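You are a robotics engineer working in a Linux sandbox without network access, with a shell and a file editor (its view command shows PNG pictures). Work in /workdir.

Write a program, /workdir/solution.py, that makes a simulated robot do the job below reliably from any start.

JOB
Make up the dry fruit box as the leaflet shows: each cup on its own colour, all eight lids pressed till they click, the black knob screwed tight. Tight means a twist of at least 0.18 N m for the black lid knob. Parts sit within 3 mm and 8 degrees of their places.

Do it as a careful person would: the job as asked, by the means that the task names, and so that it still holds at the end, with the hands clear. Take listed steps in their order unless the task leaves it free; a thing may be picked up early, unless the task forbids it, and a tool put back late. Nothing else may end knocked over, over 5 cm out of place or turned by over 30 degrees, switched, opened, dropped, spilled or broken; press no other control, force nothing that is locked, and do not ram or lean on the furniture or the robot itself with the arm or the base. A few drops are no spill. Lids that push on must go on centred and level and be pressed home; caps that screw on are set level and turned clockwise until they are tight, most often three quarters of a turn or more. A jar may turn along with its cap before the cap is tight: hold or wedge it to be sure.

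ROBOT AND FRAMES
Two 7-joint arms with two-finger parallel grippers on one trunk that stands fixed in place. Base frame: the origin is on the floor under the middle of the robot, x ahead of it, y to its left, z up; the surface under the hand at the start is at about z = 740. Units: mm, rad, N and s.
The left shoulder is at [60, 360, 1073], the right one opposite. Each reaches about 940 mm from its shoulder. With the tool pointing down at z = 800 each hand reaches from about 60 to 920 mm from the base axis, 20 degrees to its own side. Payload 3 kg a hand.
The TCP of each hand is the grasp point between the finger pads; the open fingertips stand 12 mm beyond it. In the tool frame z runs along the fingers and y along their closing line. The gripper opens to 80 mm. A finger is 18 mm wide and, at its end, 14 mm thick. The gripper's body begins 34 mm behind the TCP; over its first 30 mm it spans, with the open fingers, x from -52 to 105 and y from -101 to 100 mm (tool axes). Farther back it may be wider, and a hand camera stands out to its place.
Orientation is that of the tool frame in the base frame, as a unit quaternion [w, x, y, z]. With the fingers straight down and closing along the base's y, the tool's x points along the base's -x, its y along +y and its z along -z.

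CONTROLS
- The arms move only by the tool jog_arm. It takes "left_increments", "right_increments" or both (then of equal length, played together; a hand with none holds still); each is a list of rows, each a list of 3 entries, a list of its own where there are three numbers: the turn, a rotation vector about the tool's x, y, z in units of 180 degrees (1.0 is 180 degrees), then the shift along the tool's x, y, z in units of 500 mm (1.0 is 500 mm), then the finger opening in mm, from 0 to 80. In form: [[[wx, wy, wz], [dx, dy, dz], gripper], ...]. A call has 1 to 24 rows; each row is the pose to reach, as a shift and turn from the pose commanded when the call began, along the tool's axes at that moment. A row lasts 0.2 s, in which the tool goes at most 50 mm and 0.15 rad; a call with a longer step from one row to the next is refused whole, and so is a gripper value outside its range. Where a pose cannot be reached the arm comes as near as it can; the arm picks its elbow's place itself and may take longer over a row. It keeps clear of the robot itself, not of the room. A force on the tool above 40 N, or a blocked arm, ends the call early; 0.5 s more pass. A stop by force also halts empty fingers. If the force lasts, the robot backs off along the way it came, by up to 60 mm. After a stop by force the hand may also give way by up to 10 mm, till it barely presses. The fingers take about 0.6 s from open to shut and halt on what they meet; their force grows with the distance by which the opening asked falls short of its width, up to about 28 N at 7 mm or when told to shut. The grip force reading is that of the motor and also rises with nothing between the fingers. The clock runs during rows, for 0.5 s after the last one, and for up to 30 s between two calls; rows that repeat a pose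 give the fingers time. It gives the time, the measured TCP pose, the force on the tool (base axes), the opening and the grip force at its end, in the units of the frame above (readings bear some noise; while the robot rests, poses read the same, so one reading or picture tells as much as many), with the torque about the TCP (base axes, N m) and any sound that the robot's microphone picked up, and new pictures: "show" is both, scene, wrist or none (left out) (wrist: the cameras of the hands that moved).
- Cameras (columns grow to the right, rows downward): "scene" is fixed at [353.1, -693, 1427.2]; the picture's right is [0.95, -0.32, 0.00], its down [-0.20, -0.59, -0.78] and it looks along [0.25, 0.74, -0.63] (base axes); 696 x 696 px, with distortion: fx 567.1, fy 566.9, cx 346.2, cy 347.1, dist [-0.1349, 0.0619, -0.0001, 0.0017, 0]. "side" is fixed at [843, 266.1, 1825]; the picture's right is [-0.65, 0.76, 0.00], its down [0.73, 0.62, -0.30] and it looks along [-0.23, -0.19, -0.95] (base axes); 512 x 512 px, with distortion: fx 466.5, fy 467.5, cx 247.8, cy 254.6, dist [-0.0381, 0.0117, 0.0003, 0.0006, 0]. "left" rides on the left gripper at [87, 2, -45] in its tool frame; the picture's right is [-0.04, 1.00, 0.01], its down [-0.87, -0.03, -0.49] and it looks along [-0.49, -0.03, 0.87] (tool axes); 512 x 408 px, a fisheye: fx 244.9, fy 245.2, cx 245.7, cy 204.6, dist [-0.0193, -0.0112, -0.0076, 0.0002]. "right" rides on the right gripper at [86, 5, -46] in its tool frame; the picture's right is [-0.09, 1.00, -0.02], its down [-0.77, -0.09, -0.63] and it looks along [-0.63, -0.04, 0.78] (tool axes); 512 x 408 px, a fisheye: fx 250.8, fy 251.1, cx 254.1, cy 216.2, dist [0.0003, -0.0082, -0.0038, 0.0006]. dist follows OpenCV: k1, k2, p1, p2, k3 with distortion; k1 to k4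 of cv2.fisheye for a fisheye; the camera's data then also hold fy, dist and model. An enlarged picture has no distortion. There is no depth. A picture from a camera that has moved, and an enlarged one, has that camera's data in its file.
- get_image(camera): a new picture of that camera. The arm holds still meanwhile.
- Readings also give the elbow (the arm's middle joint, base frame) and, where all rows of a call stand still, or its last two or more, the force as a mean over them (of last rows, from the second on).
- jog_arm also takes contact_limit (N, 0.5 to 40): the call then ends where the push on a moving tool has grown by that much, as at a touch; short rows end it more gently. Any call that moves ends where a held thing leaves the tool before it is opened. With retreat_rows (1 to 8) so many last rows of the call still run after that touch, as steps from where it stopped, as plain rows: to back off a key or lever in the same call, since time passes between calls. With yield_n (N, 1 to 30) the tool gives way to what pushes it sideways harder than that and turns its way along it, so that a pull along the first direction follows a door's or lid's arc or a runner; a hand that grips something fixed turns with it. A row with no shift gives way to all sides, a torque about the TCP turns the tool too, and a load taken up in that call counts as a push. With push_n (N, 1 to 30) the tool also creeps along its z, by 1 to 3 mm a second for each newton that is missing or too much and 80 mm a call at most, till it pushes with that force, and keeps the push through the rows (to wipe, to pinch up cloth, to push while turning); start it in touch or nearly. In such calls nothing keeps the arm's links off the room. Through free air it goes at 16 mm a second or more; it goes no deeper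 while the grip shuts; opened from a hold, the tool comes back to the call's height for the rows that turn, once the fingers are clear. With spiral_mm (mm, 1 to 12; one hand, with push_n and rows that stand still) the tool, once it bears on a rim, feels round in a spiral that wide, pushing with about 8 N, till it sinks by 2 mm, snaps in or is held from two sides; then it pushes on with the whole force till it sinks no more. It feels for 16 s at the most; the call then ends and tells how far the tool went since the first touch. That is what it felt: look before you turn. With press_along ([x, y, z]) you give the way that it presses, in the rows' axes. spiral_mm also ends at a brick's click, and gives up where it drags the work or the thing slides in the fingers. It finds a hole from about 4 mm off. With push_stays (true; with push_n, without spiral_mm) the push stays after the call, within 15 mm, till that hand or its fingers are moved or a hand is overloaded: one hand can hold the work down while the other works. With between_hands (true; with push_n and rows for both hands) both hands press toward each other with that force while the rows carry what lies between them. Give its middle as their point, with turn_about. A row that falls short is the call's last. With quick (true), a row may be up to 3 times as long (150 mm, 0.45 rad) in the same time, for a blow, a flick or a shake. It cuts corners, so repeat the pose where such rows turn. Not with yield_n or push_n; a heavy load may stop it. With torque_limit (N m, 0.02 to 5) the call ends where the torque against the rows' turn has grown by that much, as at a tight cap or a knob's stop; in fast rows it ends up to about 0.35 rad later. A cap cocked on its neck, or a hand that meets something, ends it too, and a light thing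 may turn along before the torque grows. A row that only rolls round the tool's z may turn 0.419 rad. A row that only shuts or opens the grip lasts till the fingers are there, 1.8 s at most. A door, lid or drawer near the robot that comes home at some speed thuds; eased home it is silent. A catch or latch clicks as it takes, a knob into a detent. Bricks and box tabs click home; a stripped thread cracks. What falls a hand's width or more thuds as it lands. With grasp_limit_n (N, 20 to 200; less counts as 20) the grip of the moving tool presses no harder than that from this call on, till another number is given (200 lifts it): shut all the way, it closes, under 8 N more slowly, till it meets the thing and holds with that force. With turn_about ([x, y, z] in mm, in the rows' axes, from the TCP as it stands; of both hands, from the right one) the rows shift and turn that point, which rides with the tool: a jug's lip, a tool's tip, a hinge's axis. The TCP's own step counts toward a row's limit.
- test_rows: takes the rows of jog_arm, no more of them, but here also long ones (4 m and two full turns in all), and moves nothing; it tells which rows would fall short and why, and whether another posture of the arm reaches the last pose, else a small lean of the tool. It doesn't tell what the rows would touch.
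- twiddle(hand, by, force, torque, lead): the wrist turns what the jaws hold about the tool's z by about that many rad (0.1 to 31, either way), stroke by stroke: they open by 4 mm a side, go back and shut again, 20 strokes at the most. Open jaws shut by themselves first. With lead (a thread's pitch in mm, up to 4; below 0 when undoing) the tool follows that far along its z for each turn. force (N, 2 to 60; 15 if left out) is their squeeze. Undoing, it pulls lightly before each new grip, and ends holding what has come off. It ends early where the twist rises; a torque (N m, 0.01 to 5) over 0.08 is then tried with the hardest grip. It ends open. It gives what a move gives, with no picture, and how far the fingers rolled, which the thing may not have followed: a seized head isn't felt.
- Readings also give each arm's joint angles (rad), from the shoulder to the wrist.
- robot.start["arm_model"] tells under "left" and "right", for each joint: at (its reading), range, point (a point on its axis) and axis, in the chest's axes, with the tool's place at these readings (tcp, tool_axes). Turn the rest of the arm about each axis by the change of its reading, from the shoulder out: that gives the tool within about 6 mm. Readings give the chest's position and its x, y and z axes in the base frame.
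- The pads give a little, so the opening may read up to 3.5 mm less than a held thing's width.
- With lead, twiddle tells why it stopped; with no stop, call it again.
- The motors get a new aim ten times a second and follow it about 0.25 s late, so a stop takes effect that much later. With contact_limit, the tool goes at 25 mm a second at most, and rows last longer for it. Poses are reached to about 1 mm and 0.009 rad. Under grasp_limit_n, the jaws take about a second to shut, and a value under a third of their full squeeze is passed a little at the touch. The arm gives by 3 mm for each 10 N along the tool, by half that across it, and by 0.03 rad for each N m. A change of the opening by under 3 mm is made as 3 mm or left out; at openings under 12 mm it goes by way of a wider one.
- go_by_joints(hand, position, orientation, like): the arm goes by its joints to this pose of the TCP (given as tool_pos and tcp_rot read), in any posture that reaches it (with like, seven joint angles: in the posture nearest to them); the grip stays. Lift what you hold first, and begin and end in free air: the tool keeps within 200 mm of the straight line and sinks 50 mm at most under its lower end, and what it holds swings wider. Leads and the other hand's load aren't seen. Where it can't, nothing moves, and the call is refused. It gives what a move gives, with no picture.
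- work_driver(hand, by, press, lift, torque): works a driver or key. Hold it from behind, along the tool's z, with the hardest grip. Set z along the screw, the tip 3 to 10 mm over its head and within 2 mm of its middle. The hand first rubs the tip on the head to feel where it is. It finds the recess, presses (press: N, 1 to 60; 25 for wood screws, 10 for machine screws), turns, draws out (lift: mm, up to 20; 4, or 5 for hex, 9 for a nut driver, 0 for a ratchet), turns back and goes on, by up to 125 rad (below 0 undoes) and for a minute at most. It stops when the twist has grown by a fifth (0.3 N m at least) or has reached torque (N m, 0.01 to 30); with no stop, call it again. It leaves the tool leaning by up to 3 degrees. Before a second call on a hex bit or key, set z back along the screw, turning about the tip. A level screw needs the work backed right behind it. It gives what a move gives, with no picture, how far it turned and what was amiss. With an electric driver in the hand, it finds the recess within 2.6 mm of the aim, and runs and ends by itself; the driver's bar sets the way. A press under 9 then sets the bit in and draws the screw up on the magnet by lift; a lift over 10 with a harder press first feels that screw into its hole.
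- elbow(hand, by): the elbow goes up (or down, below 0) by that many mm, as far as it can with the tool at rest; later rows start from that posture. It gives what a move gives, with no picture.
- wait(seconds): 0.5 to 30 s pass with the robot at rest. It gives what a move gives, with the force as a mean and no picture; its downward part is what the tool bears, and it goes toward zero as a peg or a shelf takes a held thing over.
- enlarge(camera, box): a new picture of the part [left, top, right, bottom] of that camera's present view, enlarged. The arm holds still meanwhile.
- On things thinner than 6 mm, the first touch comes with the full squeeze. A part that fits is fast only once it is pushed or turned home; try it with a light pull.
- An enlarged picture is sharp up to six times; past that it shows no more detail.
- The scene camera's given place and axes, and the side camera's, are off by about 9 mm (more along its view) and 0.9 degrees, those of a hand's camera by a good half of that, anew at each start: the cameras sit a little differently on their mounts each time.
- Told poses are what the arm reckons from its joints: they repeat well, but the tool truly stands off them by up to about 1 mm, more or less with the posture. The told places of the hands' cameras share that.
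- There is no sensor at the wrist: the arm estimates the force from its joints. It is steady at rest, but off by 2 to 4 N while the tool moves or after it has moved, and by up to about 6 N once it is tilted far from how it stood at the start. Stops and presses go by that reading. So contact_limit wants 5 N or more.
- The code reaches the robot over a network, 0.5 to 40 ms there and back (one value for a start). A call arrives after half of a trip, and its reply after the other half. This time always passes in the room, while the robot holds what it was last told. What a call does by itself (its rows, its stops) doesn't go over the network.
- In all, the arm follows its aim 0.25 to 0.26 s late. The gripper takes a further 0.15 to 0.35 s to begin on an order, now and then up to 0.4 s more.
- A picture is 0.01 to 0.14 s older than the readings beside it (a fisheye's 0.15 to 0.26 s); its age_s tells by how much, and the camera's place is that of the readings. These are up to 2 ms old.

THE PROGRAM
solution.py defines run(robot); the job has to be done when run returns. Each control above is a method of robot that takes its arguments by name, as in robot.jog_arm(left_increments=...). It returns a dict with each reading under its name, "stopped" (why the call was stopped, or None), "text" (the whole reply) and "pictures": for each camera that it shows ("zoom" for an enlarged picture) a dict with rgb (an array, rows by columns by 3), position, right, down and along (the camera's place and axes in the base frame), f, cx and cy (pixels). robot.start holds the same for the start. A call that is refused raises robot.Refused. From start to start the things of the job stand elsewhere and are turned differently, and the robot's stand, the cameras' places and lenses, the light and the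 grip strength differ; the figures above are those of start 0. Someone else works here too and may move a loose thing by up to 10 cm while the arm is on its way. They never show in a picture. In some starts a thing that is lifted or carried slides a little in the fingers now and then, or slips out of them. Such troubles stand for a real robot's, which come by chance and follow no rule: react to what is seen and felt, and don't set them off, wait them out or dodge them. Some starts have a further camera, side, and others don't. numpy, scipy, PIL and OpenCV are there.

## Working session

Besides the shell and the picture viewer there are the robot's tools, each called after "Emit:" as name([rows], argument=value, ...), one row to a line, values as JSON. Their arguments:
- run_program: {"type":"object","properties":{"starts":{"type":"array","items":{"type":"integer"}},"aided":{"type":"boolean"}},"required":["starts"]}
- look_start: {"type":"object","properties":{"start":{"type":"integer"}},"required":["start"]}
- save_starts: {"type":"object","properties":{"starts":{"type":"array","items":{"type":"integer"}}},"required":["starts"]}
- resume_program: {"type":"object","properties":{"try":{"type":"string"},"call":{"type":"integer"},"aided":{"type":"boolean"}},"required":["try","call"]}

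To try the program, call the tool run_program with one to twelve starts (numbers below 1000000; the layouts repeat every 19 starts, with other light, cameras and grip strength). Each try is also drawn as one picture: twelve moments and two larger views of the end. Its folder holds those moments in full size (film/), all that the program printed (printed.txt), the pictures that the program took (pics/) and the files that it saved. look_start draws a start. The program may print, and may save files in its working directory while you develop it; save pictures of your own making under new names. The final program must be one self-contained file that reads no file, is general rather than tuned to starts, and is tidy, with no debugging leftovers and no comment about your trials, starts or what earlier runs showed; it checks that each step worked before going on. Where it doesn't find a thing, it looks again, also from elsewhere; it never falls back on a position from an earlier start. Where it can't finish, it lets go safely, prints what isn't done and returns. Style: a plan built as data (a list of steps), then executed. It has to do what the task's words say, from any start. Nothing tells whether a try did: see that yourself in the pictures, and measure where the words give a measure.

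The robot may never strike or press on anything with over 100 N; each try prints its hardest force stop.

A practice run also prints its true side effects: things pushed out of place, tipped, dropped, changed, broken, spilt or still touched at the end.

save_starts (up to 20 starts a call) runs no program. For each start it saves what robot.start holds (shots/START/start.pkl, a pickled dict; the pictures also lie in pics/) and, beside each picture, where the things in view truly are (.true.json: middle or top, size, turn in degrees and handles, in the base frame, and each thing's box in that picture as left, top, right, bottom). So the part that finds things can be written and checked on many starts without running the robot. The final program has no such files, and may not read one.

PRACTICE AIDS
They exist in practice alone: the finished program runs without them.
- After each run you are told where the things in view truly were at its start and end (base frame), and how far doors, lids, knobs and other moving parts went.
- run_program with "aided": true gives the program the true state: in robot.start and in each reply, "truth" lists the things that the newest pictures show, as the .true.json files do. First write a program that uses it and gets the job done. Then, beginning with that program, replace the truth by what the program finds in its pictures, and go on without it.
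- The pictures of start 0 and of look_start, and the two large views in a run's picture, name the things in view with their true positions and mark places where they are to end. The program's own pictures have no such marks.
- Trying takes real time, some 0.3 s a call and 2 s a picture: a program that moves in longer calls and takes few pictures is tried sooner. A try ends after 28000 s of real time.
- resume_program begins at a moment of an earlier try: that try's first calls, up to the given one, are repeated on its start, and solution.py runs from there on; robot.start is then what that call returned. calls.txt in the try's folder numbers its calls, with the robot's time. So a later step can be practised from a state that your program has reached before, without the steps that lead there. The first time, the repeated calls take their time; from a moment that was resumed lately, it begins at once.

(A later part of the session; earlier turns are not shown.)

Emit:
run_program(starts=[60036,60037,60038,60039,60040,60041,60042,60043,60045,60048,60051,60053])

```text
start 60036: the program ran to its end; ended at 802 s after 404 calls; force stops 0; side effects: none; picture: runs/057_start60036/film.png
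truly, at the start (base frame, mm): red cashew cup middle [650.0, -103.0, 758.0], turned -107.0 degrees; blue almond cup middle [590.0, -158.0, 758.0], turned 139.0 degrees; yellow raisin cup middle [459.0, 96.0, 758.0], turned 152.0 degrees; purple pistachio cup middle [474.0, 330.0, 758.0], turned 69.0 degrees; orange cardamom cup middle [604.0, -354.0, 752.0], turned 178.0 degrees; green melon seed cup middle [620.0, 196.0, 758.0], turned 47.0 degrees; white date cup middle [522.0, -149.0, 758.0], turned -118.0 degrees; brass knob collar middle [409.0, -311.0, 747.0], turned 128.0 degrees; small clear cup lid middle [491.0, 177.0, 753.0], turned -146.0 degrees; small clear cup lid middle [679.0, -308.0, 753.0], turned -63.0 degrees; small clear cup lid middle [461.0, 488.0, 749.0], turned -54.0 degrees; small clear cup lid middle [697.0, 214.0, 753.0], turned 97.0 degrees; small clear cup lid middle [514.0, 257.0, 753.0], turned 159.0 degrees; small clear cup lid middle [592.0, -265.0, 753.0], turned -44.0 degrees; small clear cup lid middle [724.0, -126.0, 753.0], turned -41.0 degrees; large window lid middle [664.0, 380.0, 757.0], turned -36.0 degrees
truly, at the end (base frame, mm): red cashew cup middle [634.0, 63.0, 761.0], turned -69.0 degrees; blue almond cup middle [693.0, 60.0, 761.0], turned 132.0 degrees; yellow raisin cup middle [661.0, 10.0, 761.0], turned 94.0 degrees; purple pistachio cup middle [603.0, 14.0, 761.0], turned 109.0 degrees; orange cardamom cup middle [576.0, 66.0, 761.0], turned 79.0 degrees; green melon seed cup middle [608.0, 116.0, 761.0], turned 37.0 degrees; white date cup middle [666.0, 112.0, 761.0], turned 129.0 degrees; brass knob collar middle [634.0, 63.0, 809.0], turned 143.0 degrees; small clear cup lid middle [693.0, 60.0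, 783.0], turned -152.0 degrees; small clear cup lid middle [666.0, 112.0, 783.0], turned -43.0 degrees; small clear cup lid middle [608.0, 116.0, 783.0], turned -5.0 degrees; small clear cup lid middle [634.0, 63.0, 783.0], turned 63.0 degrees; small clear cup lid middle [603.0, 14.0, 783.0], turned -178.0 degrees; small clear cup lid middle [576.0, 66.0, 783.0], turned -44.0 degrees; small clear cup lid middle [661.0, 10.0, 783.0], turned -68.0 degrees; large window lid middle [634.0, 63.0, 806.0], turned -31.0 degrees
knob: twist 0.38 N m
The box is made up.

start 60037: the program ran to its end; ended at 930 s after 453 calls; force stops 0; side effects: none; picture: runs/057_start60037/film.png
truly, at the start (base frame, mm): red cashew cup middle [637.0, 197.0, 759.0], turned -62.0 degrees; blue almond cup middle [487.0, -253.0, 759.0], turned -51.0 degrees; yellow raisin cup middle [607.0, 99.0, 759.0], turned -38.0 degrees; purple pistachio cup middle [816.0, 29.0, 759.0], turned 11.0 degrees; orange cardamom cup middle [685.0, -508.0, 759.0], turned -68.0 degrees; green melon seed cup middle [591.0, -333.0, 759.0], turned 29.0 degrees; white date cup middle [743.0, -282.0, 759.0], turned -165.0 degrees; brass knob collar middle [515.0, -149.0, 749.0], turned -49.0 degrees; small clear cup lid middle [601.0, -234.0, 755.0], turned -15.0 degrees; small clear cup lid middle [702.0, 34.0, 755.0], turned 69.0 degrees; small clear cup lid middle [601.0, 356.0, 749.0], turned -19.0 degrees; small clear cup lid middle [681.0, -348.0, 755.0], turned -83.0 degrees; small clear cup lid middle [552.0, -57.0, 755.0], turned 5.0 degrees; small clear cup lid middle [599.0, 24.0, 755.0], turned -47.0 degrees; small clear cup lid middle [463.0, -443.0, 755.0], turned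 -11.0 degrees; large window lid middle [780.0, 195.0, 759.0], turned -47.0 degrees
truly, at the end (base frame, mm): red cashew cup middle [709.0, -104.0, 763.0], turned 105.0 degrees; blue almond cup middle [765.0, -118.0, 763.0], turned -71.0 degrees; yellow raisin cup middle [725.0, -159.0, 763.0], turned 62.0 degrees; purple pistachio cup middle [668.0, -146.0, 763.0], turned 37.0 degrees; orange cardamom cup middle [652.0, -90.0, 763.0], turned 151.0 degrees; green melon seed cup middle [693.0, -49.0, 763.0], turned 131.0 degrees; white date cup middle [749.0, -62.0, 763.0], turned -107.0 degrees; brass knob collar middle [708.0, -104.0, 810.0], turned -49.0 degrees; small clear cup lid middle [668.0, -146.0, 785.0], turned -21.0 degrees; small clear cup lid middle [709.0, -104.0, 785.0], turned 114.0 degrees; small clear cup lid middle [693.0, -49.0, 785.0], turned 11.0 degrees; small clear cup lid middle [652.0, -90.0, 785.0], turned -63.0 degrees; small clear cup lid middle [765.0, -118.0, 785.0], turned 6.0 degrees; small clear cup lid middle [725.0, -159.0, 785.0], turned -70.0 degrees; small clear cup lid middle [749.0, -62.0, 785.0], turned 11.0 degrees; large window lid middle [708.0, -104.0, 807.0], turned -78.0 degrees
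knob: the fingers did not close on it
knob: it is no longer seen where it was
knob: twist 0.28 N m
The box is made up.

start 60038: the program ran to its end; ended at 885 s after 430 calls; force stops 0; side effects: none; picture: runs/057_start60038/film.png
truly, at the start (base frame, mm): red cashew cup middle [711.0, -537.0, 768.0], turned 10.0 degrees; blue almond cup middle [804.0, -363.0, 768.0], turned 165.0 degrees; yellow raisin cup middle [588.0, -248.0, 768.0], turned 16.0 degrees; purple pistachio cup middle [507.0, -377.0, 768.0], turned -35.0 degrees; orange cardamom cup middle [805.0, -439.0, 765.0], turned -5.0 degrees; green melon seed cup middle [659.0, -348.0, 768.0], turned -135.0 degrees; white date cup middle [594.0, -521.0, 768.0], turned 170.0 degrees; brass knob collar middle [576.0, -180.0, 757.0], turned 160.0 degrees; small clear cup lid middle [831.0, -4.0, 763.0], turned 137.0 degrees; small clear cup lid middle [755.0, 10.0, 763.0], turned -98.0 degrees; small clear cup lid middle [617.0, 256.0, 762.0], turned 81.0 degrees; small clear cup lid middle [644.0, 149.0, 763.0], turned 170.0 degrees; small clear cup lid middle [639.0, 57.0, 763.0], turned 10.0 degrees; small clear cup lid middle [625.0, -21.0, 763.0], turned 70.0 degrees; small clear cup lid middle [536.0, -97.0, 761.0], turned 170.0 degrees; large window lid middle [819.0, 156.0, 768.0], turned 14.0 degrees
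truly, at the end (base frame, mm): red cashew cup middle [742.0, -136.0, 772.0], turned 14.0 degrees; blue almond cup middle [806.0, -150.0, 772.0], turned -160.0 degrees; yellow raisin cup middle [761.0, -198.0, 772.0], turned 106.0 degrees; purple pistachio cup middle [697.0, -185.0, 772.0], turned -3.0 degrees; orange cardamom cup middle [677.0, -123.0, 772.0], turned 167.0 degrees; green melon seed cup middle [721.0, -74.0, 772.0], turned -26.0 degrees; white date cup middle [785.0, -87.0, 772.0], turned -128.0 degrees; brass knob collar middle [742.0, -136.0, 826.0], turned 146.0 degrees; small clear cup lid middle [761.0, -198.0, 797.0], turned 54.0 degrees; small clear cup lid middle [742.0, -136.0, 797.0], turned -19.0 degrees; small clear cup lid middle [721.0, -74.0, 797.0], turned -59.0 degrees; small clear cup lid middle [785.0, -87.0, 797.0], turned 155.0 degrees; small clear cup lid middle [677.0, -123.0, 797.0], turned 31.0 degrees; small clear cup lid middle [806.0, -150.0, 797.0], turned 87.0 degrees; small clear cup lid middle [697.0, -185.0, 797.0], turned -175.0 degrees; large window lid middle [742.0, -136.0, 823.0], turned -46.0 degrees
knob: twist 0.29 N m
The box is made up.

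start 60039: the program ran to its end; ended at 801 s after 397 calls; force stops 0; side effects: none; picture: runs/057_start60039/film.png
truly, at the start (base frame, mm): red cashew cup middle [496.0, -35.0, 764.0], turned 29.0 degrees; blue almond cup middle [595.0, 0.0, 764.0], turned -41.0 degrees; yellow raisin cup middle [617.0, -86.0, 764.0], turned 105.0 degrees; purple pistachio cup middle [530.0, -172.0, 764.0], turned -34.0 degrees; orange cardamom cup middle [805.0, -236.0, 759.0], turned 156.0 degrees; green melon seed cup middle [702.0, -46.0, 764.0], turned 115.0 degrees; white date cup middle [651.0, -210.0, 764.0], turned 140.0 degrees; brass knob collar middle [428.0, -55.0, 754.0], turned -101.0 degrees; small clear cup lid middle [627.0, 252.0, 760.0], turned 84.0 degrees; small clear cup lid middle [541.0, 263.0, 760.0], turned -45.0 degrees; small clear cup lid middle [284.0, 465.0, 754.0], turned 58.0 degrees; small clear cup lid middle [411.0, 324.0, 760.0], turned -95.0 degrees; small clear cup lid middle [410.0, 253.0, 760.0], turned -110.0 degrees; small clear cup lid middle [424.0, 186.0, 760.0], turned -74.0 degrees; small clear cup lid middle [425.0, 109.0, 760.0], turned 140.0 degrees; large window lid middle [547.0, 400.0, 764.0], turned -93.0 degrees
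truly, at the end (base frame, mm): red cashew cup middle [589.0, 115.0, 768.0], turned 10.0 degrees; blue almond cup middle [645.0, 127.0, 768.0], turned -99.0 degrees; yellow raisin cup middle [627.0, 72.0, 768.0], turned 54.0 degrees; purple pistachio cup middle [570.0, 61.0, 768.0], turned 19.0 degrees; orange cardamom cup middle [533.0, 104.0, 768.0], turned -10.0 degrees; green melon seed cup middle [551.0, 159.0, 768.0], turned -121.0 degrees; white date cup middle [608.0, 170.0, 768.0], turned -143.0 degrees; brass knob collar middle [589.0, 116.0, 815.0], turned -104.0 degrees; small clear cup lid middle [589.0, 115.0, 790.0], turned 40.0 degrees; small clear cup lid middle [645.0, 127.0, 790.0], turned -9.0 degrees; small clear cup lid middle [551.0, 159.0, 790.0], turned 35.0 degrees; small clear cup lid middle [608.0, 170.0, 790.0], turned -78.0 degrees; small clear cup lid middle [533.0, 104.0, 790.0], turned -116.0 degrees; small clear cup lid middle [570.0, 61.0, 790.0], turned -40.0 degrees; small clear cup lid middle [627.0, 72.0, 790.0], turned 116.0 degrees; large window lid middle [589.0, 116.0, 812.0], turned -86.0 degrees
knob: twist 0.34 N m
The box is made up.

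start 60040: the program ran to its end; ended at 820 s after 415 calls; force stops 0; side effects: none; picture: runs/057_start60040/film.png
truly, at the start (base frame, mm): red cashew cup middle [747.0, -101.0, 768.0], turned -142.0 degrees; blue almond cup middle [543.0, -135.0, 768.0], turned 18.0 degrees; yellow raisin cup middle [488.0, -215.0, 768.0], turned -65.0 degrees; purple pistachio cup middle [484.0, 114.0, 768.0], turned -119.0 degrees; orange cardamom cup middle [731.0, 239.0, 768.0], turned 94.0 degrees; green melon seed cup middle [643.0, -219.0, 768.0], turned -127.0 degrees; white date cup middle [650.0, -310.0, 763.0], turned 177.0 degrees; brass knob collar middle [458.0, -49.0, 753.0], turned -69.0 degrees; small clear cup lid middle [761.0, -271.0, 764.0], turned 148.0 degrees; small clear cup lid middle [638.0, 234.0, 764.0], turned -95.0 degrees; small clear cup lid middle [525.0, 516.0, 758.0], turned 6.0 degrees; small clear cup lid middle [541.0, 361.0, 764.0], turned -114.0 degrees; small clear cup lid middle [567.0, 266.0, 764.0], turned -35.0 degrees; small clear cup lid middle [522.0, 209.0, 764.0], turned 176.0 degrees; small clear cup lid middle [764.0, -183.0, 764.0], turned 38.0 degrees; large window lid middle [700.0, 402.0, 768.0], turned -73.0 degrees
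truly, at the end (base frame, mm): red cashew cup middle [675.0, 98.0, 772.0], turned -146.0 degrees; blue almond cup middle [736.0, 100.0, 772.0], turned 17.0 degrees; yellow raisin cup middle [706.0, 45.0, 772.0], turned -113.0 degrees; purple pistachio cup middle [646.0, 44.0, 772.0], turned -64.0 degrees; orange cardamom cup middle [614.0, 96.0, 772.0], turned 63.0 degrees; green melon seed cup middle [643.0, 150.0, 772.0], turned -3.0 degrees; white date cup middle [704.0, 152.0, 772.0], turned -21.0 degrees; brass knob collar middle [675.0, 98.0, 822.0], turned -70.0 degrees; small clear cup lid middle [704.0, 152.0, 795.0], turned -176.0 degrees; small clear cup lid middle [675.0, 98.0, 795.0], turned -34.0 degrees; small clear cup lid middle [643.0, 150.0, 795.0], turned -111.0 degrees; small clear cup lid middle [614.0, 96.0, 795.0], turned -113.0 degrees; small clear cup lid middle [706.0, 45.0, 795.0], turned -51.0 degrees; small clear cup lid middle [736.0, 100.0, 795.0], turned -177.0 degrees; small clear cup lid middle [646.0, 44.0, 795.0], turned 66.0 degrees; large window lid middle [674.0, 98.0, 819.0], turned -68.0 degrees
lid of the green cup: it did not come up with the hand
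knob: twist 0.27 N m
The box is made up.

start 60041: the program ran to its end; ended at 813 s after 396 calls; force stops 0; side effects: none; picture: runs/057_start60041/film.png
truly, at the start (base frame, mm): red cashew cup middle [469.0, 113.0, 759.0], turned -170.0 degrees; blue almond cup middle [691.0, -151.0, 759.0], turned -157.0 degrees; yellow raisin cup middle [481.0, -170.0, 759.0], turned 166.0 degrees; purple pistachio cup middle [549.0, -11.0, 759.0], turned 139.0 degrees; orange cardamom cup middle [475.0, -258.0, 759.0], turned 103.0 degrees; green melon seed cup middle [643.0, -29.0, 759.0], turned 103.0 degrees; white date cup middle [641.0, -228.0, 759.0], turned 167.0 degrees; brass knob collar middle [481.0, -30.0, 748.0], turned 97.0 degrees; small clear cup lid middle [735.0, 282.0, 754.0], turned 131.0 degrees; small clear cup lid middle [650.0, 275.0, 754.0], turned -78.0 degrees; small clear cup lid middle [518.0, 463.0, 754.0], turned 27.0 degrees; small clear cup lid middle [505.0, 368.0, 754.0], turned 167.0 degrees; small clear cup lid middle [544.0, 281.0, 754.0], turned -8.0 degrees; small clear cup lid middle [515.0, 202.0, 754.0], turned -5.0 degrees; small clear cup lid middle [624.0, -131.0, 754.0], turned 19.0 degrees; large window lid middle [667.0, 440.0, 758.0], turned -17.0 degrees
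truly, at the end (base frame, mm): red cashew cup middle [655.0, 127.0, 762.0], turned -176.0 degrees; blue almond cup middle [713.0, 125.0, 762.0], turned -122.0 degrees; yellow raisin cup middle [683.0, 75.0, 762.0], turned 110.0 degrees; purple pistachio cup middle [625.0, 77.0, 762.0], turned 159.0 degrees; orange cardamom cup middle [598.0, 128.0, 762.0], turned 86.0 degrees; green melon seed cup middle [629.0, 177.0, 762.0], turned 43.0 degrees; white date cup middle [686.0, 175.0, 762.0], turned -90.0 degrees; brass knob collar middle [656.0, 126.0, 810.0], turned 101.0 degrees; small clear cup lid middle [683.0, 75.0, 784.0], turned 83.0 degrees; small clear cup lid middle [655.0, 127.0, 784.0], turned -20.0 degrees; small clear cup lid middle [629.0, 177.0, 784.0], turned -12.0 degrees; small clear cup lid middle [686.0, 175.0, 784.0], turned -164.0 degrees; small clear cup lid middle [625.0, 77.0, 784.0], turned 43.0 degrees; small clear cup lid middle [713.0, 125.0, 784.0], turned 7.0 degrees; small clear cup lid middle [598.0, 128.0, 784.0], turned 9.0 degrees; large window lid middle [656.0, 126.0, 807.0], turned -15.0 degrees
knob: twist 0.29 N m
The box is made up.

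start 60042: the program ran to its end; ended at 907 s after 437 calls; force stops 1, the hardest at 40 N; side effects: none; picture: runs/057_start60042/film.png
truly, at the start (base frame, mm): red cashew cup middle [584.0, -177.0, 775.0], turned 95.0 degrees; blue almond cup middle [787.0, -306.0, 775.0], turned -138.0 degrees; yellow raisin cup middle [578.0, -248.0, 775.0], turned -93.0 degrees; purple pistachio cup middle [668.0, -401.0, 775.0], turned -55.0 degrees; orange cardamom cup middle [702.0, -186.0, 775.0], turned -126.0 degrees; green melon seed cup middle [775.0, -187.0, 775.0], turned 51.0 degrees; white date cup middle [696.0, -256.0, 775.0], turned 66.0 degrees; brass knob collar middle [534.0, 121.0, 764.0], turned -159.0 degrees; small clear cup lid middle [807.0, 130.0, 770.0], turned -157.0 degrees; small clear cup lid middle [711.0, 124.0, 770.0], turned -20.0 degrees; small clear cup lid middle [570.0, 394.0, 766.0], turned -47.0 degrees; small clear cup lid middle [590.0, 233.0, 770.0], turned 9.0 degrees; small clear cup lid middle [588.0, 145.0, 770.0], turned 8.0 degrees; small clear cup lid middle [586.0, 41.0, 770.0], turned -26.0 degrees; small clear cup lid middle [526.0, -40.0, 769.0], turned -67.0 degrees; large window lid middle [757.0, 274.0, 775.0], turned -65.0 degrees
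truly, at the end (base frame, mm): red cashew cup middle [734.0, -25.0, 780.0], turned 49.0 degrees; blue almond cup middle [800.0, -25.0, 780.0], turned -124.0 degrees; yellow raisin cup middle [767.0, -82.0, 780.0], turned 19.0 degrees; purple pistachio cup middle [701.0, -82.0, 780.0], turned -14.0 degrees; orange cardamom cup middle [668.0, -26.0, 780.0], turned 175.0 degrees; green melon seed cup middle [701.0, 31.0, 780.0], turned 95.0 degrees; white date cup middle [767.0, 31.0, 780.0], turned 120.0 degrees; brass knob collar middle [734.0, -26.0, 833.0], turned -166.0 degrees; small clear cup lid middle [767.0, -82.0, 804.0], turned -117.0 degrees; small clear cup lid middle [734.0, -25.0, 804.0], turned 61.0 degrees; small clear cup lid middle [701.0, 31.0, 804.0], turned 28.0 degrees; small clear cup lid middle [767.0, 31.0, 804.0], turned 24.0 degrees; small clear cup lid middle [668.0, -26.0, 804.0], turned 14.0 degrees; small clear cup lid middle [800.0, -25.0, 804.0], turned -16.0 degrees; small clear cup lid middle [701.0, -82.0, 804.0], turned -51.0 degrees; large window lid middle [734.0, -26.0, 830.0], turned -61.0 degrees
lid of the purple cup: it is no longer seen where it was
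knob: twist 0.33 N m
The box is made up.

start 60043: the program ran to its end; ended at 870 s after 469 calls; force stops 0; side effects: none; picture: runs/057_start60043/film.png
truly, at the start (base frame, mm): red cashew cup middle [717.0, -178.0, 762.0], turned 136.0 degrees; blue almond cup middle [371.0, 467.0, 762.0], turned -99.0 degrees; yellow raisin cup middle [511.0, -274.0, 762.0], turned 118.0 degrees; purple pistachio cup middle [440.0, -146.0, 762.0], turned 69.0 degrees; orange cardamom cup middle [582.0, -145.0, 762.0], turned 152.0 degrees; green melon seed cup middle [417.0, 43.0, 762.0], turned -49.0 degrees; white date cup middle [653.0, -136.0, 762.0], turned -91.0 degrees; brass knob collar middle [434.0, -314.0, 746.0], turned 88.0 degrees; small clear cup lid middle [602.0, 278.0, 757.0], turned -1.0 degrees; small clear cup lid middle [530.0, 271.0, 757.0], turned -121.0 degrees; small clear cup lid middle [601.0, -235.0, 757.0], turned -46.0 degrees; small clear cup lid middle [394.0, 339.0, 757.0], turned 37.0 degrees; small clear cup lid middle [443.0, 270.0, 757.0], turned 109.0 degrees; small clear cup lid middle [426.0, 198.0, 757.0], turned -10.0 degrees; small clear cup lid middle [620.0, -26.0, 757.0], turned -34.0 degrees; large window lid middle [546.0, 423.0, 761.0], turned 157.0 degrees
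truly, at the end (base frame, mm): red cashew cup middle [574.0, 116.0, 766.0], turned 141.0 degrees; blue almond cup middle [637.0, 124.0, 766.0], turned 10.0 degrees; yellow raisin cup middle [611.0, 65.0, 766.0], turned 78.0 degrees; purple pistachio cup middle [547.0, 58.0, 766.0], turned 121.0 degrees; orange cardamom cup middle [510.0, 110.0, 766.0], turned 143.0 degrees; green melon seed cup middle [536.0, 168.0, 766.0], turned -128.0 degrees; white date cup middle [600.0, 175.0, 766.0], turned -20.0 degrees; brass knob collar middle [573.0, 117.0, 818.0], turned 169.0 degrees; small clear cup lid middle [547.0, 58.0, 790.0], turned 121.0 degrees; small clear cup lid middle [637.0, 124.0, 790.0], turned -55.0 degrees; small clear cup lid middle [536.0, 168.0, 790.0], turned -59.0 degrees; small clear cup lid middle [600.0, 175.0, 790.0], turned 35.0 degrees; small clear cup lid middle [510.0, 110.0, 790.0], turned 120.0 degrees; small clear cup lid middle [611.0, 65.0, 790.0], turned -20.0 degrees; small clear cup lid middle [574.0, 116.0, 790.0], turned 6.0 degrees; large window lid middle [574.0, 117.0, 815.0], turned 152.0 degrees
green cup: it is no longer seen where it was
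knob: twist 0.31 N m
The box is made up.

start 60045: the program ran to its end; ended at 854 s after 447 calls; force stops 0; side effects: none; picture: runs/057_start60045/film.png
truly, at the start (base frame, mm): red cashew cup middle [719.0, 301.0, 777.0], turned -160.0 degrees; blue almond cup middle [566.0, 127.0, 777.0], turned 4.0 degrees; yellow raisin cup middle [704.0, -198.0, 777.0], turned 56.0 degrees; purple pistachio cup middle [740.0, -116.0, 777.0], turned -36.0 degrees; orange cardamom cup middle [844.0, -235.0, 777.0], turned 107.0 degrees; green melon seed cup middle [622.0, 403.0, 777.0], turned -14.0 degrees; white date cup middle [732.0, -280.0, 765.0], turned 144.0 degrees; brass knob collar middle [553.0, -91.0, 767.0], turned -114.0 degrees; small clear cup lid middle [823.0, 253.0, 773.0], turned 81.0 degrees; small clear cup lid middle [620.0, 333.0, 773.0], turned -20.0 degrees; small clear cup lid middle [598.0, 479.0, 773.0], turned -112.0 degrees; small clear cup lid middle [743.0, -27.0, 773.0], turned 71.0 degrees; small clear cup lid middle [605.0, 13.0, 773.0], turned -17.0 degrees; small clear cup lid middle [605.0, 208.0, 773.0], turned -20.0 degrees; small clear cup lid middle [815.0, -54.0, 773.0], turned -132.0 degrees; large window lid middle [760.0, 431.0, 777.0], turned 43.0 degrees
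truly, at the end (base frame, mm): red cashew cup middle [765.0, 135.0, 781.0], turned -111.0 degrees; blue almond cup middle [823.0, 135.0, 781.0], turned 0.0 degrees; yellow raisin cup middle [794.0, 84.0, 781.0], turned -17.0 degrees; purple pistachio cup middle [736.0, 84.0, 781.0], turned -152.0 degrees; orange cardamom cup middle [706.0, 134.0, 781.0], turned 104.0 degrees; green melon seed cup middle [735.0, 185.0, 781.0], turned -73.0 degrees; white date cup middle [794.0, 185.0, 781.0], turned 26.0 degrees; brass knob collar middle [765.0, 134.0, 828.0], turned -116.0 degrees; small clear cup lid middle [765.0, 135.0, 803.0], turned -142.0 degrees; small clear cup lid middle [794.0, 185.0, 803.0], turned 4.0 degrees; small clear cup lid middle [735.0, 185.0, 803.0], turned -136.0 degrees; small clear cup lid middle [823.0, 135.0, 803.0], turned 31.0 degrees; small clear cup lid middle [736.0, 84.0, 803.0], turned 20.0 degrees; small clear cup lid middle [794.0, 84.0, 803.0], turned -55.0 degrees; small clear cup lid middle [706.0, 134.0, 803.0], turned -128.0 degrees; large window lid middle [765.0, 134.0, 826.0], turned 41.0 degrees
knob: twist 0.37 N m
The box is made up.

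start 60048: the program ran to its end; ended at 856 s after 406 calls; force stops 0; side effects: none; picture: runs/057_start60048/film.png
truly, at the start (base frame, mm): red cashew cup middle [603.0, -212.0, 765.0], turned -70.0 degrees; blue almond cup middle [690.0, -275.0, 765.0], turned 64.0 degrees; yellow raisin cup middle [482.0, -343.0, 765.0], turned -26.0 degrees; purple pistachio cup middle [499.0, -211.0, 765.0], turned -165.0 degrees; orange cardamom cup middle [688.0, -465.0, 765.0], turned -42.0 degrees; green melon seed cup middle [610.0, -304.0, 765.0], turned -151.0 degrees; white date cup middle [576.0, -383.0, 765.0], turned 148.0 degrees; brass knob collar middle [423.0, -131.0, 749.0], turned -105.0 degrees; small clear cup lid middle [716.0, 62.0, 760.0], turned 138.0 degrees; small clear cup lid middle [632.0, 69.0, 760.0], turned -74.0 degrees; small clear cup lid middle [523.0, 268.0, 760.0], turned -134.0 degrees; small clear cup lid middle [523.0, 188.0, 760.0], turned 57.0 degrees; small clear cup lid middle [531.0, 114.0, 760.0], turned -57.0 degrees; small clear cup lid middle [496.0, 10.0, 760.0], turned 52.0 degrees; small clear cup lid middle [479.0, -84.0, 760.0], turned 118.0 degrees; large window lid middle [683.0, 209.0, 765.0], turned -142.0 degrees
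truly, at the end (base frame, mm): red cashew cup middle [635.0, -77.0, 769.0], turned -147.0 degrees; blue almond cup middle [699.0, -84.0, 769.0], turned 73.0 degrees; yellow raisin cup middle [660.0, -135.0, 769.0], turned 80.0 degrees; purple pistachio cup middle [597.0, -128.0, 769.0], turned -135.0 degrees; orange cardamom cup middle [572.0, -68.0, 769.0], turned -66.0 degrees; green melon seed cup middle [610.0, -17.0, 769.0], turned -35.0 degrees; white date cup middle [674.0, -26.0, 769.0], turned -156.0 degrees; brass knob collar middle [635.0, -76.0, 821.0], turned -87.0 degrees; small clear cup lid middle [699.0, -84.0, 793.0], turned -94.0 degrees; small clear cup lid middle [635.0, -77.0, 793.0], turned 13.0 degrees; small clear cup lid middle [610.0, -17.0, 793.0], turned -160.0 degrees; small clear cup lid middle [674.0, -26.0, 793.0], turned 71.0 degrees; small clear cup lid middle [572.0, -68.0, 793.0], turned -78.0 degrees; small clear cup lid middle [597.0, -128.0, 793.0], turned 77.0 degrees; small clear cup lid middle [660.0, -135.0, 793.0], turned 96.0 degrees; large window lid middle [635.0, -76.0, 818.0], turned -148.0 degrees
knob: twist 0.35 N m
The box is made up.

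start 60051: the program ran to its end; ended at 874 s after 411 calls; force stops 0; side effects: none; picture: runs/057_start60051/film.png
truly, at the start (base frame, mm): red cashew cup middle [731.0, -198.0, 763.0], turned 175.0 degrees; blue almond cup middle [551.0, 75.0, 763.0], turned -55.0 degrees; yellow raisin cup middle [690.0, 137.0, 763.0], turned 79.0 degrees; purple pistachio cup middle [766.0, 107.0, 763.0], turned -69.0 degrees; orange cardamom cup middle [555.0, -296.0, 763.0], turned 55.0 degrees; green melon seed cup middle [585.0, 234.0, 763.0], turned 114.0 degrees; white date cup middle [523.0, -190.0, 763.0], turned 3.0 degrees; brass knob collar middle [527.0, -84.0, 752.0], turned 95.0 degrees; small clear cup lid middle [595.0, -399.0, 758.0], turned 144.0 degrees; small clear cup lid middle [555.0, -15.0, 758.0], turned 125.0 degrees; small clear cup lid middle [555.0, 320.0, 758.0], turned 66.0 degrees; small clear cup lid middle [690.0, -375.0, 758.0], turned 151.0 degrees; small clear cup lid middle [592.0, 142.0, 758.0], turned -122.0 degrees; small clear cup lid middle [787.0, -360.0, 758.0], turned 47.0 degrees; small clear cup lid middle [679.0, -255.0, 758.0], turned -117.0 degrees; large window lid middle [750.0, 262.0, 762.0], turned 116.0 degrees
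truly, at the end (base frame, mm): red cashew cup middle [718.0, -33.0, 766.0], turned 107.0 degrees; blue almond cup middle [779.0, -32.0, 766.0], turned -48.0 degrees; yellow raisin cup middle [748.0, -86.0, 766.0], turned 31.0 degrees; purple pistachio cup middle [687.0, -85.0, 766.0], turned -59.0 degrees; orange cardamom cup middle [656.0, -32.0, 766.0], turned 57.0 degrees; green melon seed cup middle [687.0, 21.0, 766.0], turned 56.0 degrees; white date cup middle [748.0, 21.0, 766.0], turned 72.0 degrees; brass knob collar middle [717.0, -32.0, 816.0], turned 94.0 degrees; small clear cup lid middle [748.0, 21.0, 789.0], turned 177.0 degrees; small clear cup lid middle [718.0, -33.0, 789.0], turned 129.0 degrees; small clear cup lid middle [687.0, 21.0, 789.0], turned 41.0 degrees; small clear cup lid middle [656.0, -32.0, 789.0], turned 163.0 degrees; small clear cup lid middle [779.0, -32.0, 789.0], turned -112.0 degrees; small clear cup lid middle [687.0, -85.0, 789.0], turned 78.0 degrees; small clear cup lid middle [748.0, -86.0, 789.0], turned -153.0 degrees; large window lid middle [718.0, -32.0, 814.0], turned 123.0 degrees
knob: twist 0.30 N m
The box is made up.

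start 60053: the program ran to its end; ended at 869 s after 446 calls; force stops 0; side effects: none; picture: runs/057_start60053/film.png
truly, at the start (base frame, mm): red cashew cup middle [625.0, -288.0, 768.0], turned 10.0 degrees; blue almond cup middle [727.0, -24.0, 768.0], turned 123.0 degrees; yellow raisin cup middle [543.0, -140.0, 768.0], turned 70.0 degrees; purple pistachio cup middle [529.0, -73.0, 768.0], turned 40.0 degrees; orange cardamom cup middle [752.0, -240.0, 768.0], turned 132.0 degrees; green melon seed cup middle [600.0, -51.0, 768.0], turned -88.0 degrees; white date cup middle [641.0, -223.0, 768.0], turned -48.0 degrees; brass knob collar middle [475.0, -180.0, 757.0], turned 22.0 degrees; small clear cup lid middle [664.0, 262.0, 763.0], turned 18.0 degrees; small clear cup lid middle [568.0, 258.0, 763.0], turned -63.0 degrees; small clear cup lid middle [345.0, 514.0, 758.0], turned -163.0 degrees; small clear cup lid middle [451.0, 376.0, 763.0], turned 154.0 degrees; small clear cup lid middle [448.0, 294.0, 763.0], turned -6.0 degrees; small clear cup lid middle [482.0, 175.0, 763.0], turned 112.0 degrees; small clear cup lid middle [447.0, 100.0, 763.0], turned 144.0 degrees; large window lid middle [582.0, 443.0, 768.0], turned -170.0 degrees
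truly, at the end (base frame, mm): red cashew cup middle [620.0, 123.0, 772.0], turned -22.0 degrees; blue almond cup middle [680.0, 135.0, 772.0], turned 142.0 degrees; yellow raisin cup middle [661.0, 77.0, 772.0], turned 47.0 degrees; purple pistachio cup middle [600.0, 65.0, 772.0], turned 94.0 degrees; orange cardamom cup middle [560.0, 111.0, 772.0], turned 133.0 degrees; green melon seed cup middle [579.0, 170.0, 772.0], turned -105.0 degrees; white date cup middle [639.0, 182.0, 772.0], turned 27.0 degrees; brass knob collar middle [620.0, 123.0, 822.0], turned 16.0 degrees; small clear cup lid middle [661.0, 77.0, 795.0], turned -40.0 degrees; small clear cup lid middle [620.0, 123.0, 795.0], turned -6.0 degrees; small clear cup lid middle [579.0, 170.0, 795.0], turned -126.0 degrees; small clear cup lid middle [639.0, 182.0, 795.0], turned -137.0 degrees; small clear cup lid middle [560.0, 111.0, 795.0], turned -7.0 degrees; small clear cup lid middle [680.0, 135.0, 795.0], turned 114.0 degrees; small clear cup lid middle [600.0, 65.0, 795.0], turned 171.0 degrees; large window lid middle [620.0, 123.0, 819.0], turned -176.0 degrees
lid of the purple cup: it is no longer seen where it was
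lid of the white cup: it did not click
knob: twist 0.37 N m
The box is made up.
```

```bash
cd /workdir && cmp solution.py dev/final_057.py && echo same && ls -d runs/057_* && python3 - <<'E'
import glob
from PIL import Image, ImageDraw
ds=sorted(glob.glob('runs/057_*'))
ds=[d for d in ds if not d.endswith('.png')]
W=380
sheet=Image.new('RGB',(W*4,W*3))
for i,d in enumerate(ds):
    z=sorted(glob.glob(d+'/pics/*zoom*.png'))
    print(d,z[-1] if z else None)
    if not z: continue
    im=Image.open(z[-1]).convert('RGB').resize((W,W))
    ImageDraw.Draw(im).text((4,4),d[-9:],fill=(255,255,0))
    sheet.paste(im,((i%4)*W,(i//4)*W))
sheet.save('dev/knobs_057.png')
E
```

```text
same
runs/057_start60036
runs/057_start60037
runs/057_start60038
runs/057_start60039
runs/057_start60040
runs/057_start60041
runs/057_start60042
runs/057_start60043
runs/057_start60045
runs/057_start60048
runs/057_start60051
runs/057_start60053
runs/057_start60036 runs/057_start60036/pics/449_zoom.png
runs/057_start60037 runs/057_start60037/pics/502_zoom.png
runs/057_start60038 runs/057_start60038/pics/479_zoom.png
runs/057_start60039 runs/057_start60039/pics/445_zoom.png
runs/057_start60040 runs/057_start60040/pics/465_zoom.png
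runs/057_start60041 runs/057_start60041/pics/444_zoom.png
runs/057_start60042 runs/057_start60042/pics/485_zoom.png
runs/057_start60043 runs/057_start60043/pics/520_zoom.png
runs/057_start60045 runs/057_start60045/pics/495_zoom.png
runs/057_start60048 runs/057_start60048/pics/454_zoom.png
runs/057_start60051 runs/057_start60051/pics/459_zoom.png
runs/057_start60053 runs/057_start60053/pics/495_zoom.png
```

View /workdir/dev/knobs_057.png

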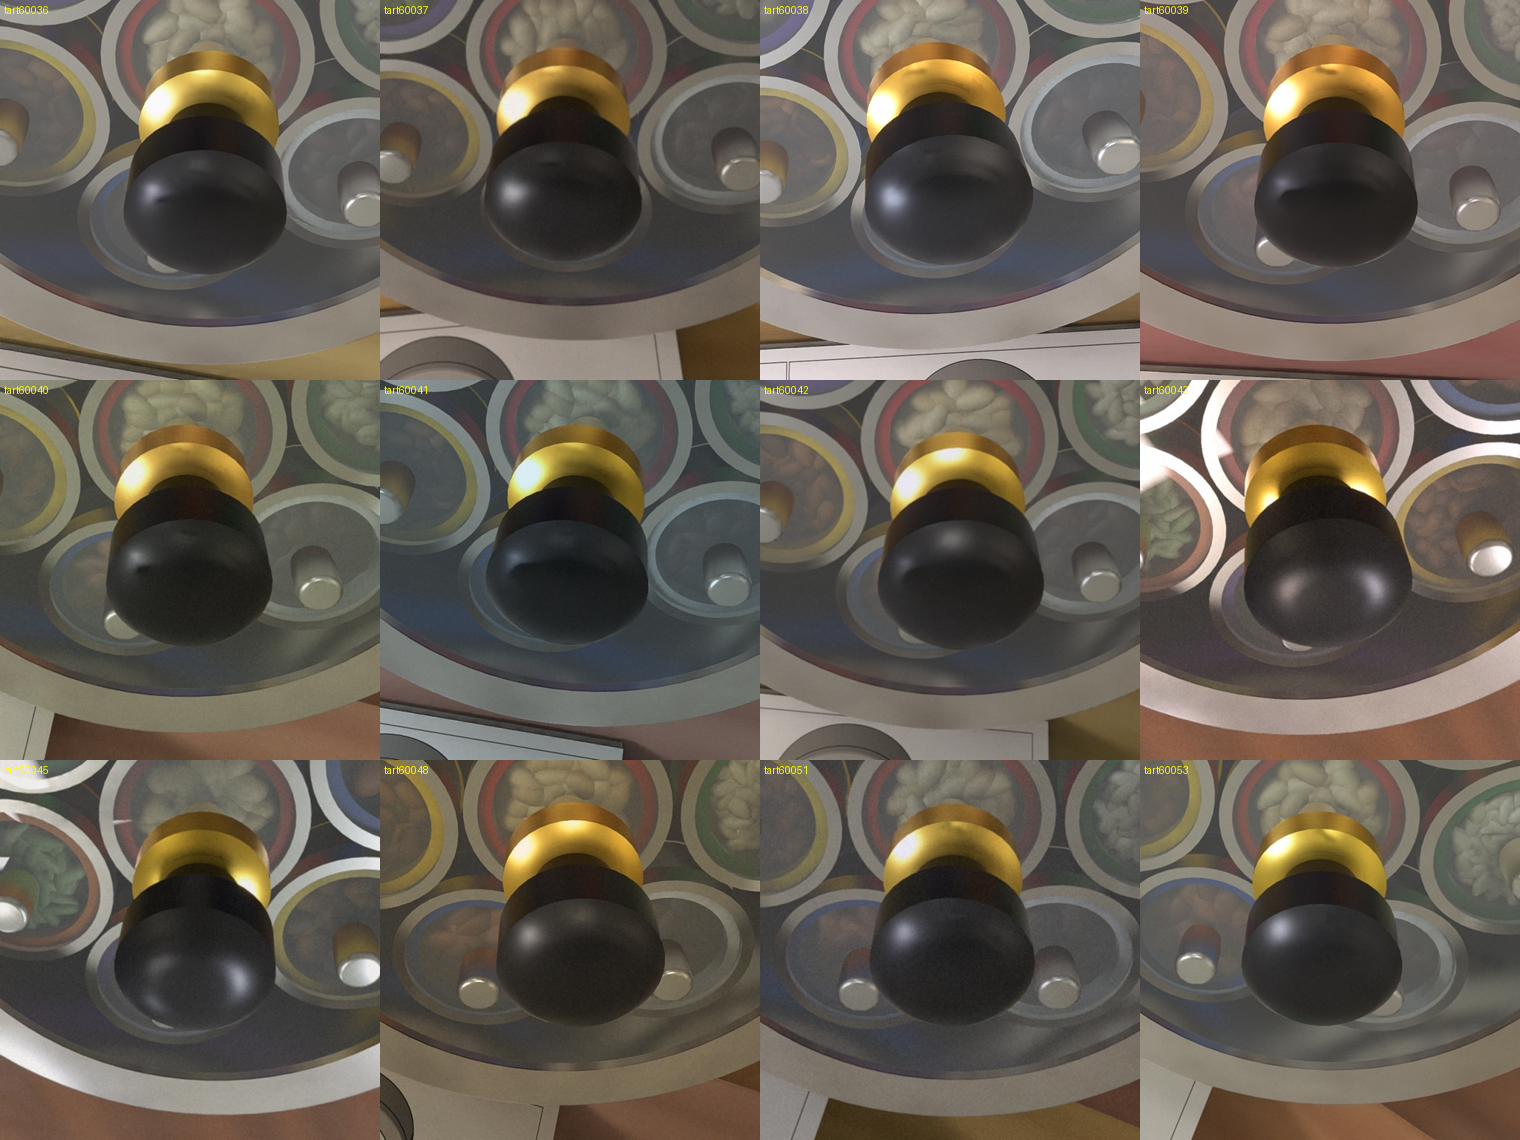

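```bash
cd /workdir && ls runs/057_start60042 && cat runs/057_start60042/printed.txt && grep -n -i -E "force|stop" runs/057_start60042/calls.txt | cut -c1-260 | head -30; grep -n -i -E "open\(|truth|pickle|imwrite|\.save\(|start [0-9]|trial" solution.py | head
```

```text
calls.txt
film
film.png
pics
printed.txt
solution.py
lid of the purple cup: it is no longer seen where it was
knob: twist 0.33 N m
The box is made up.
```

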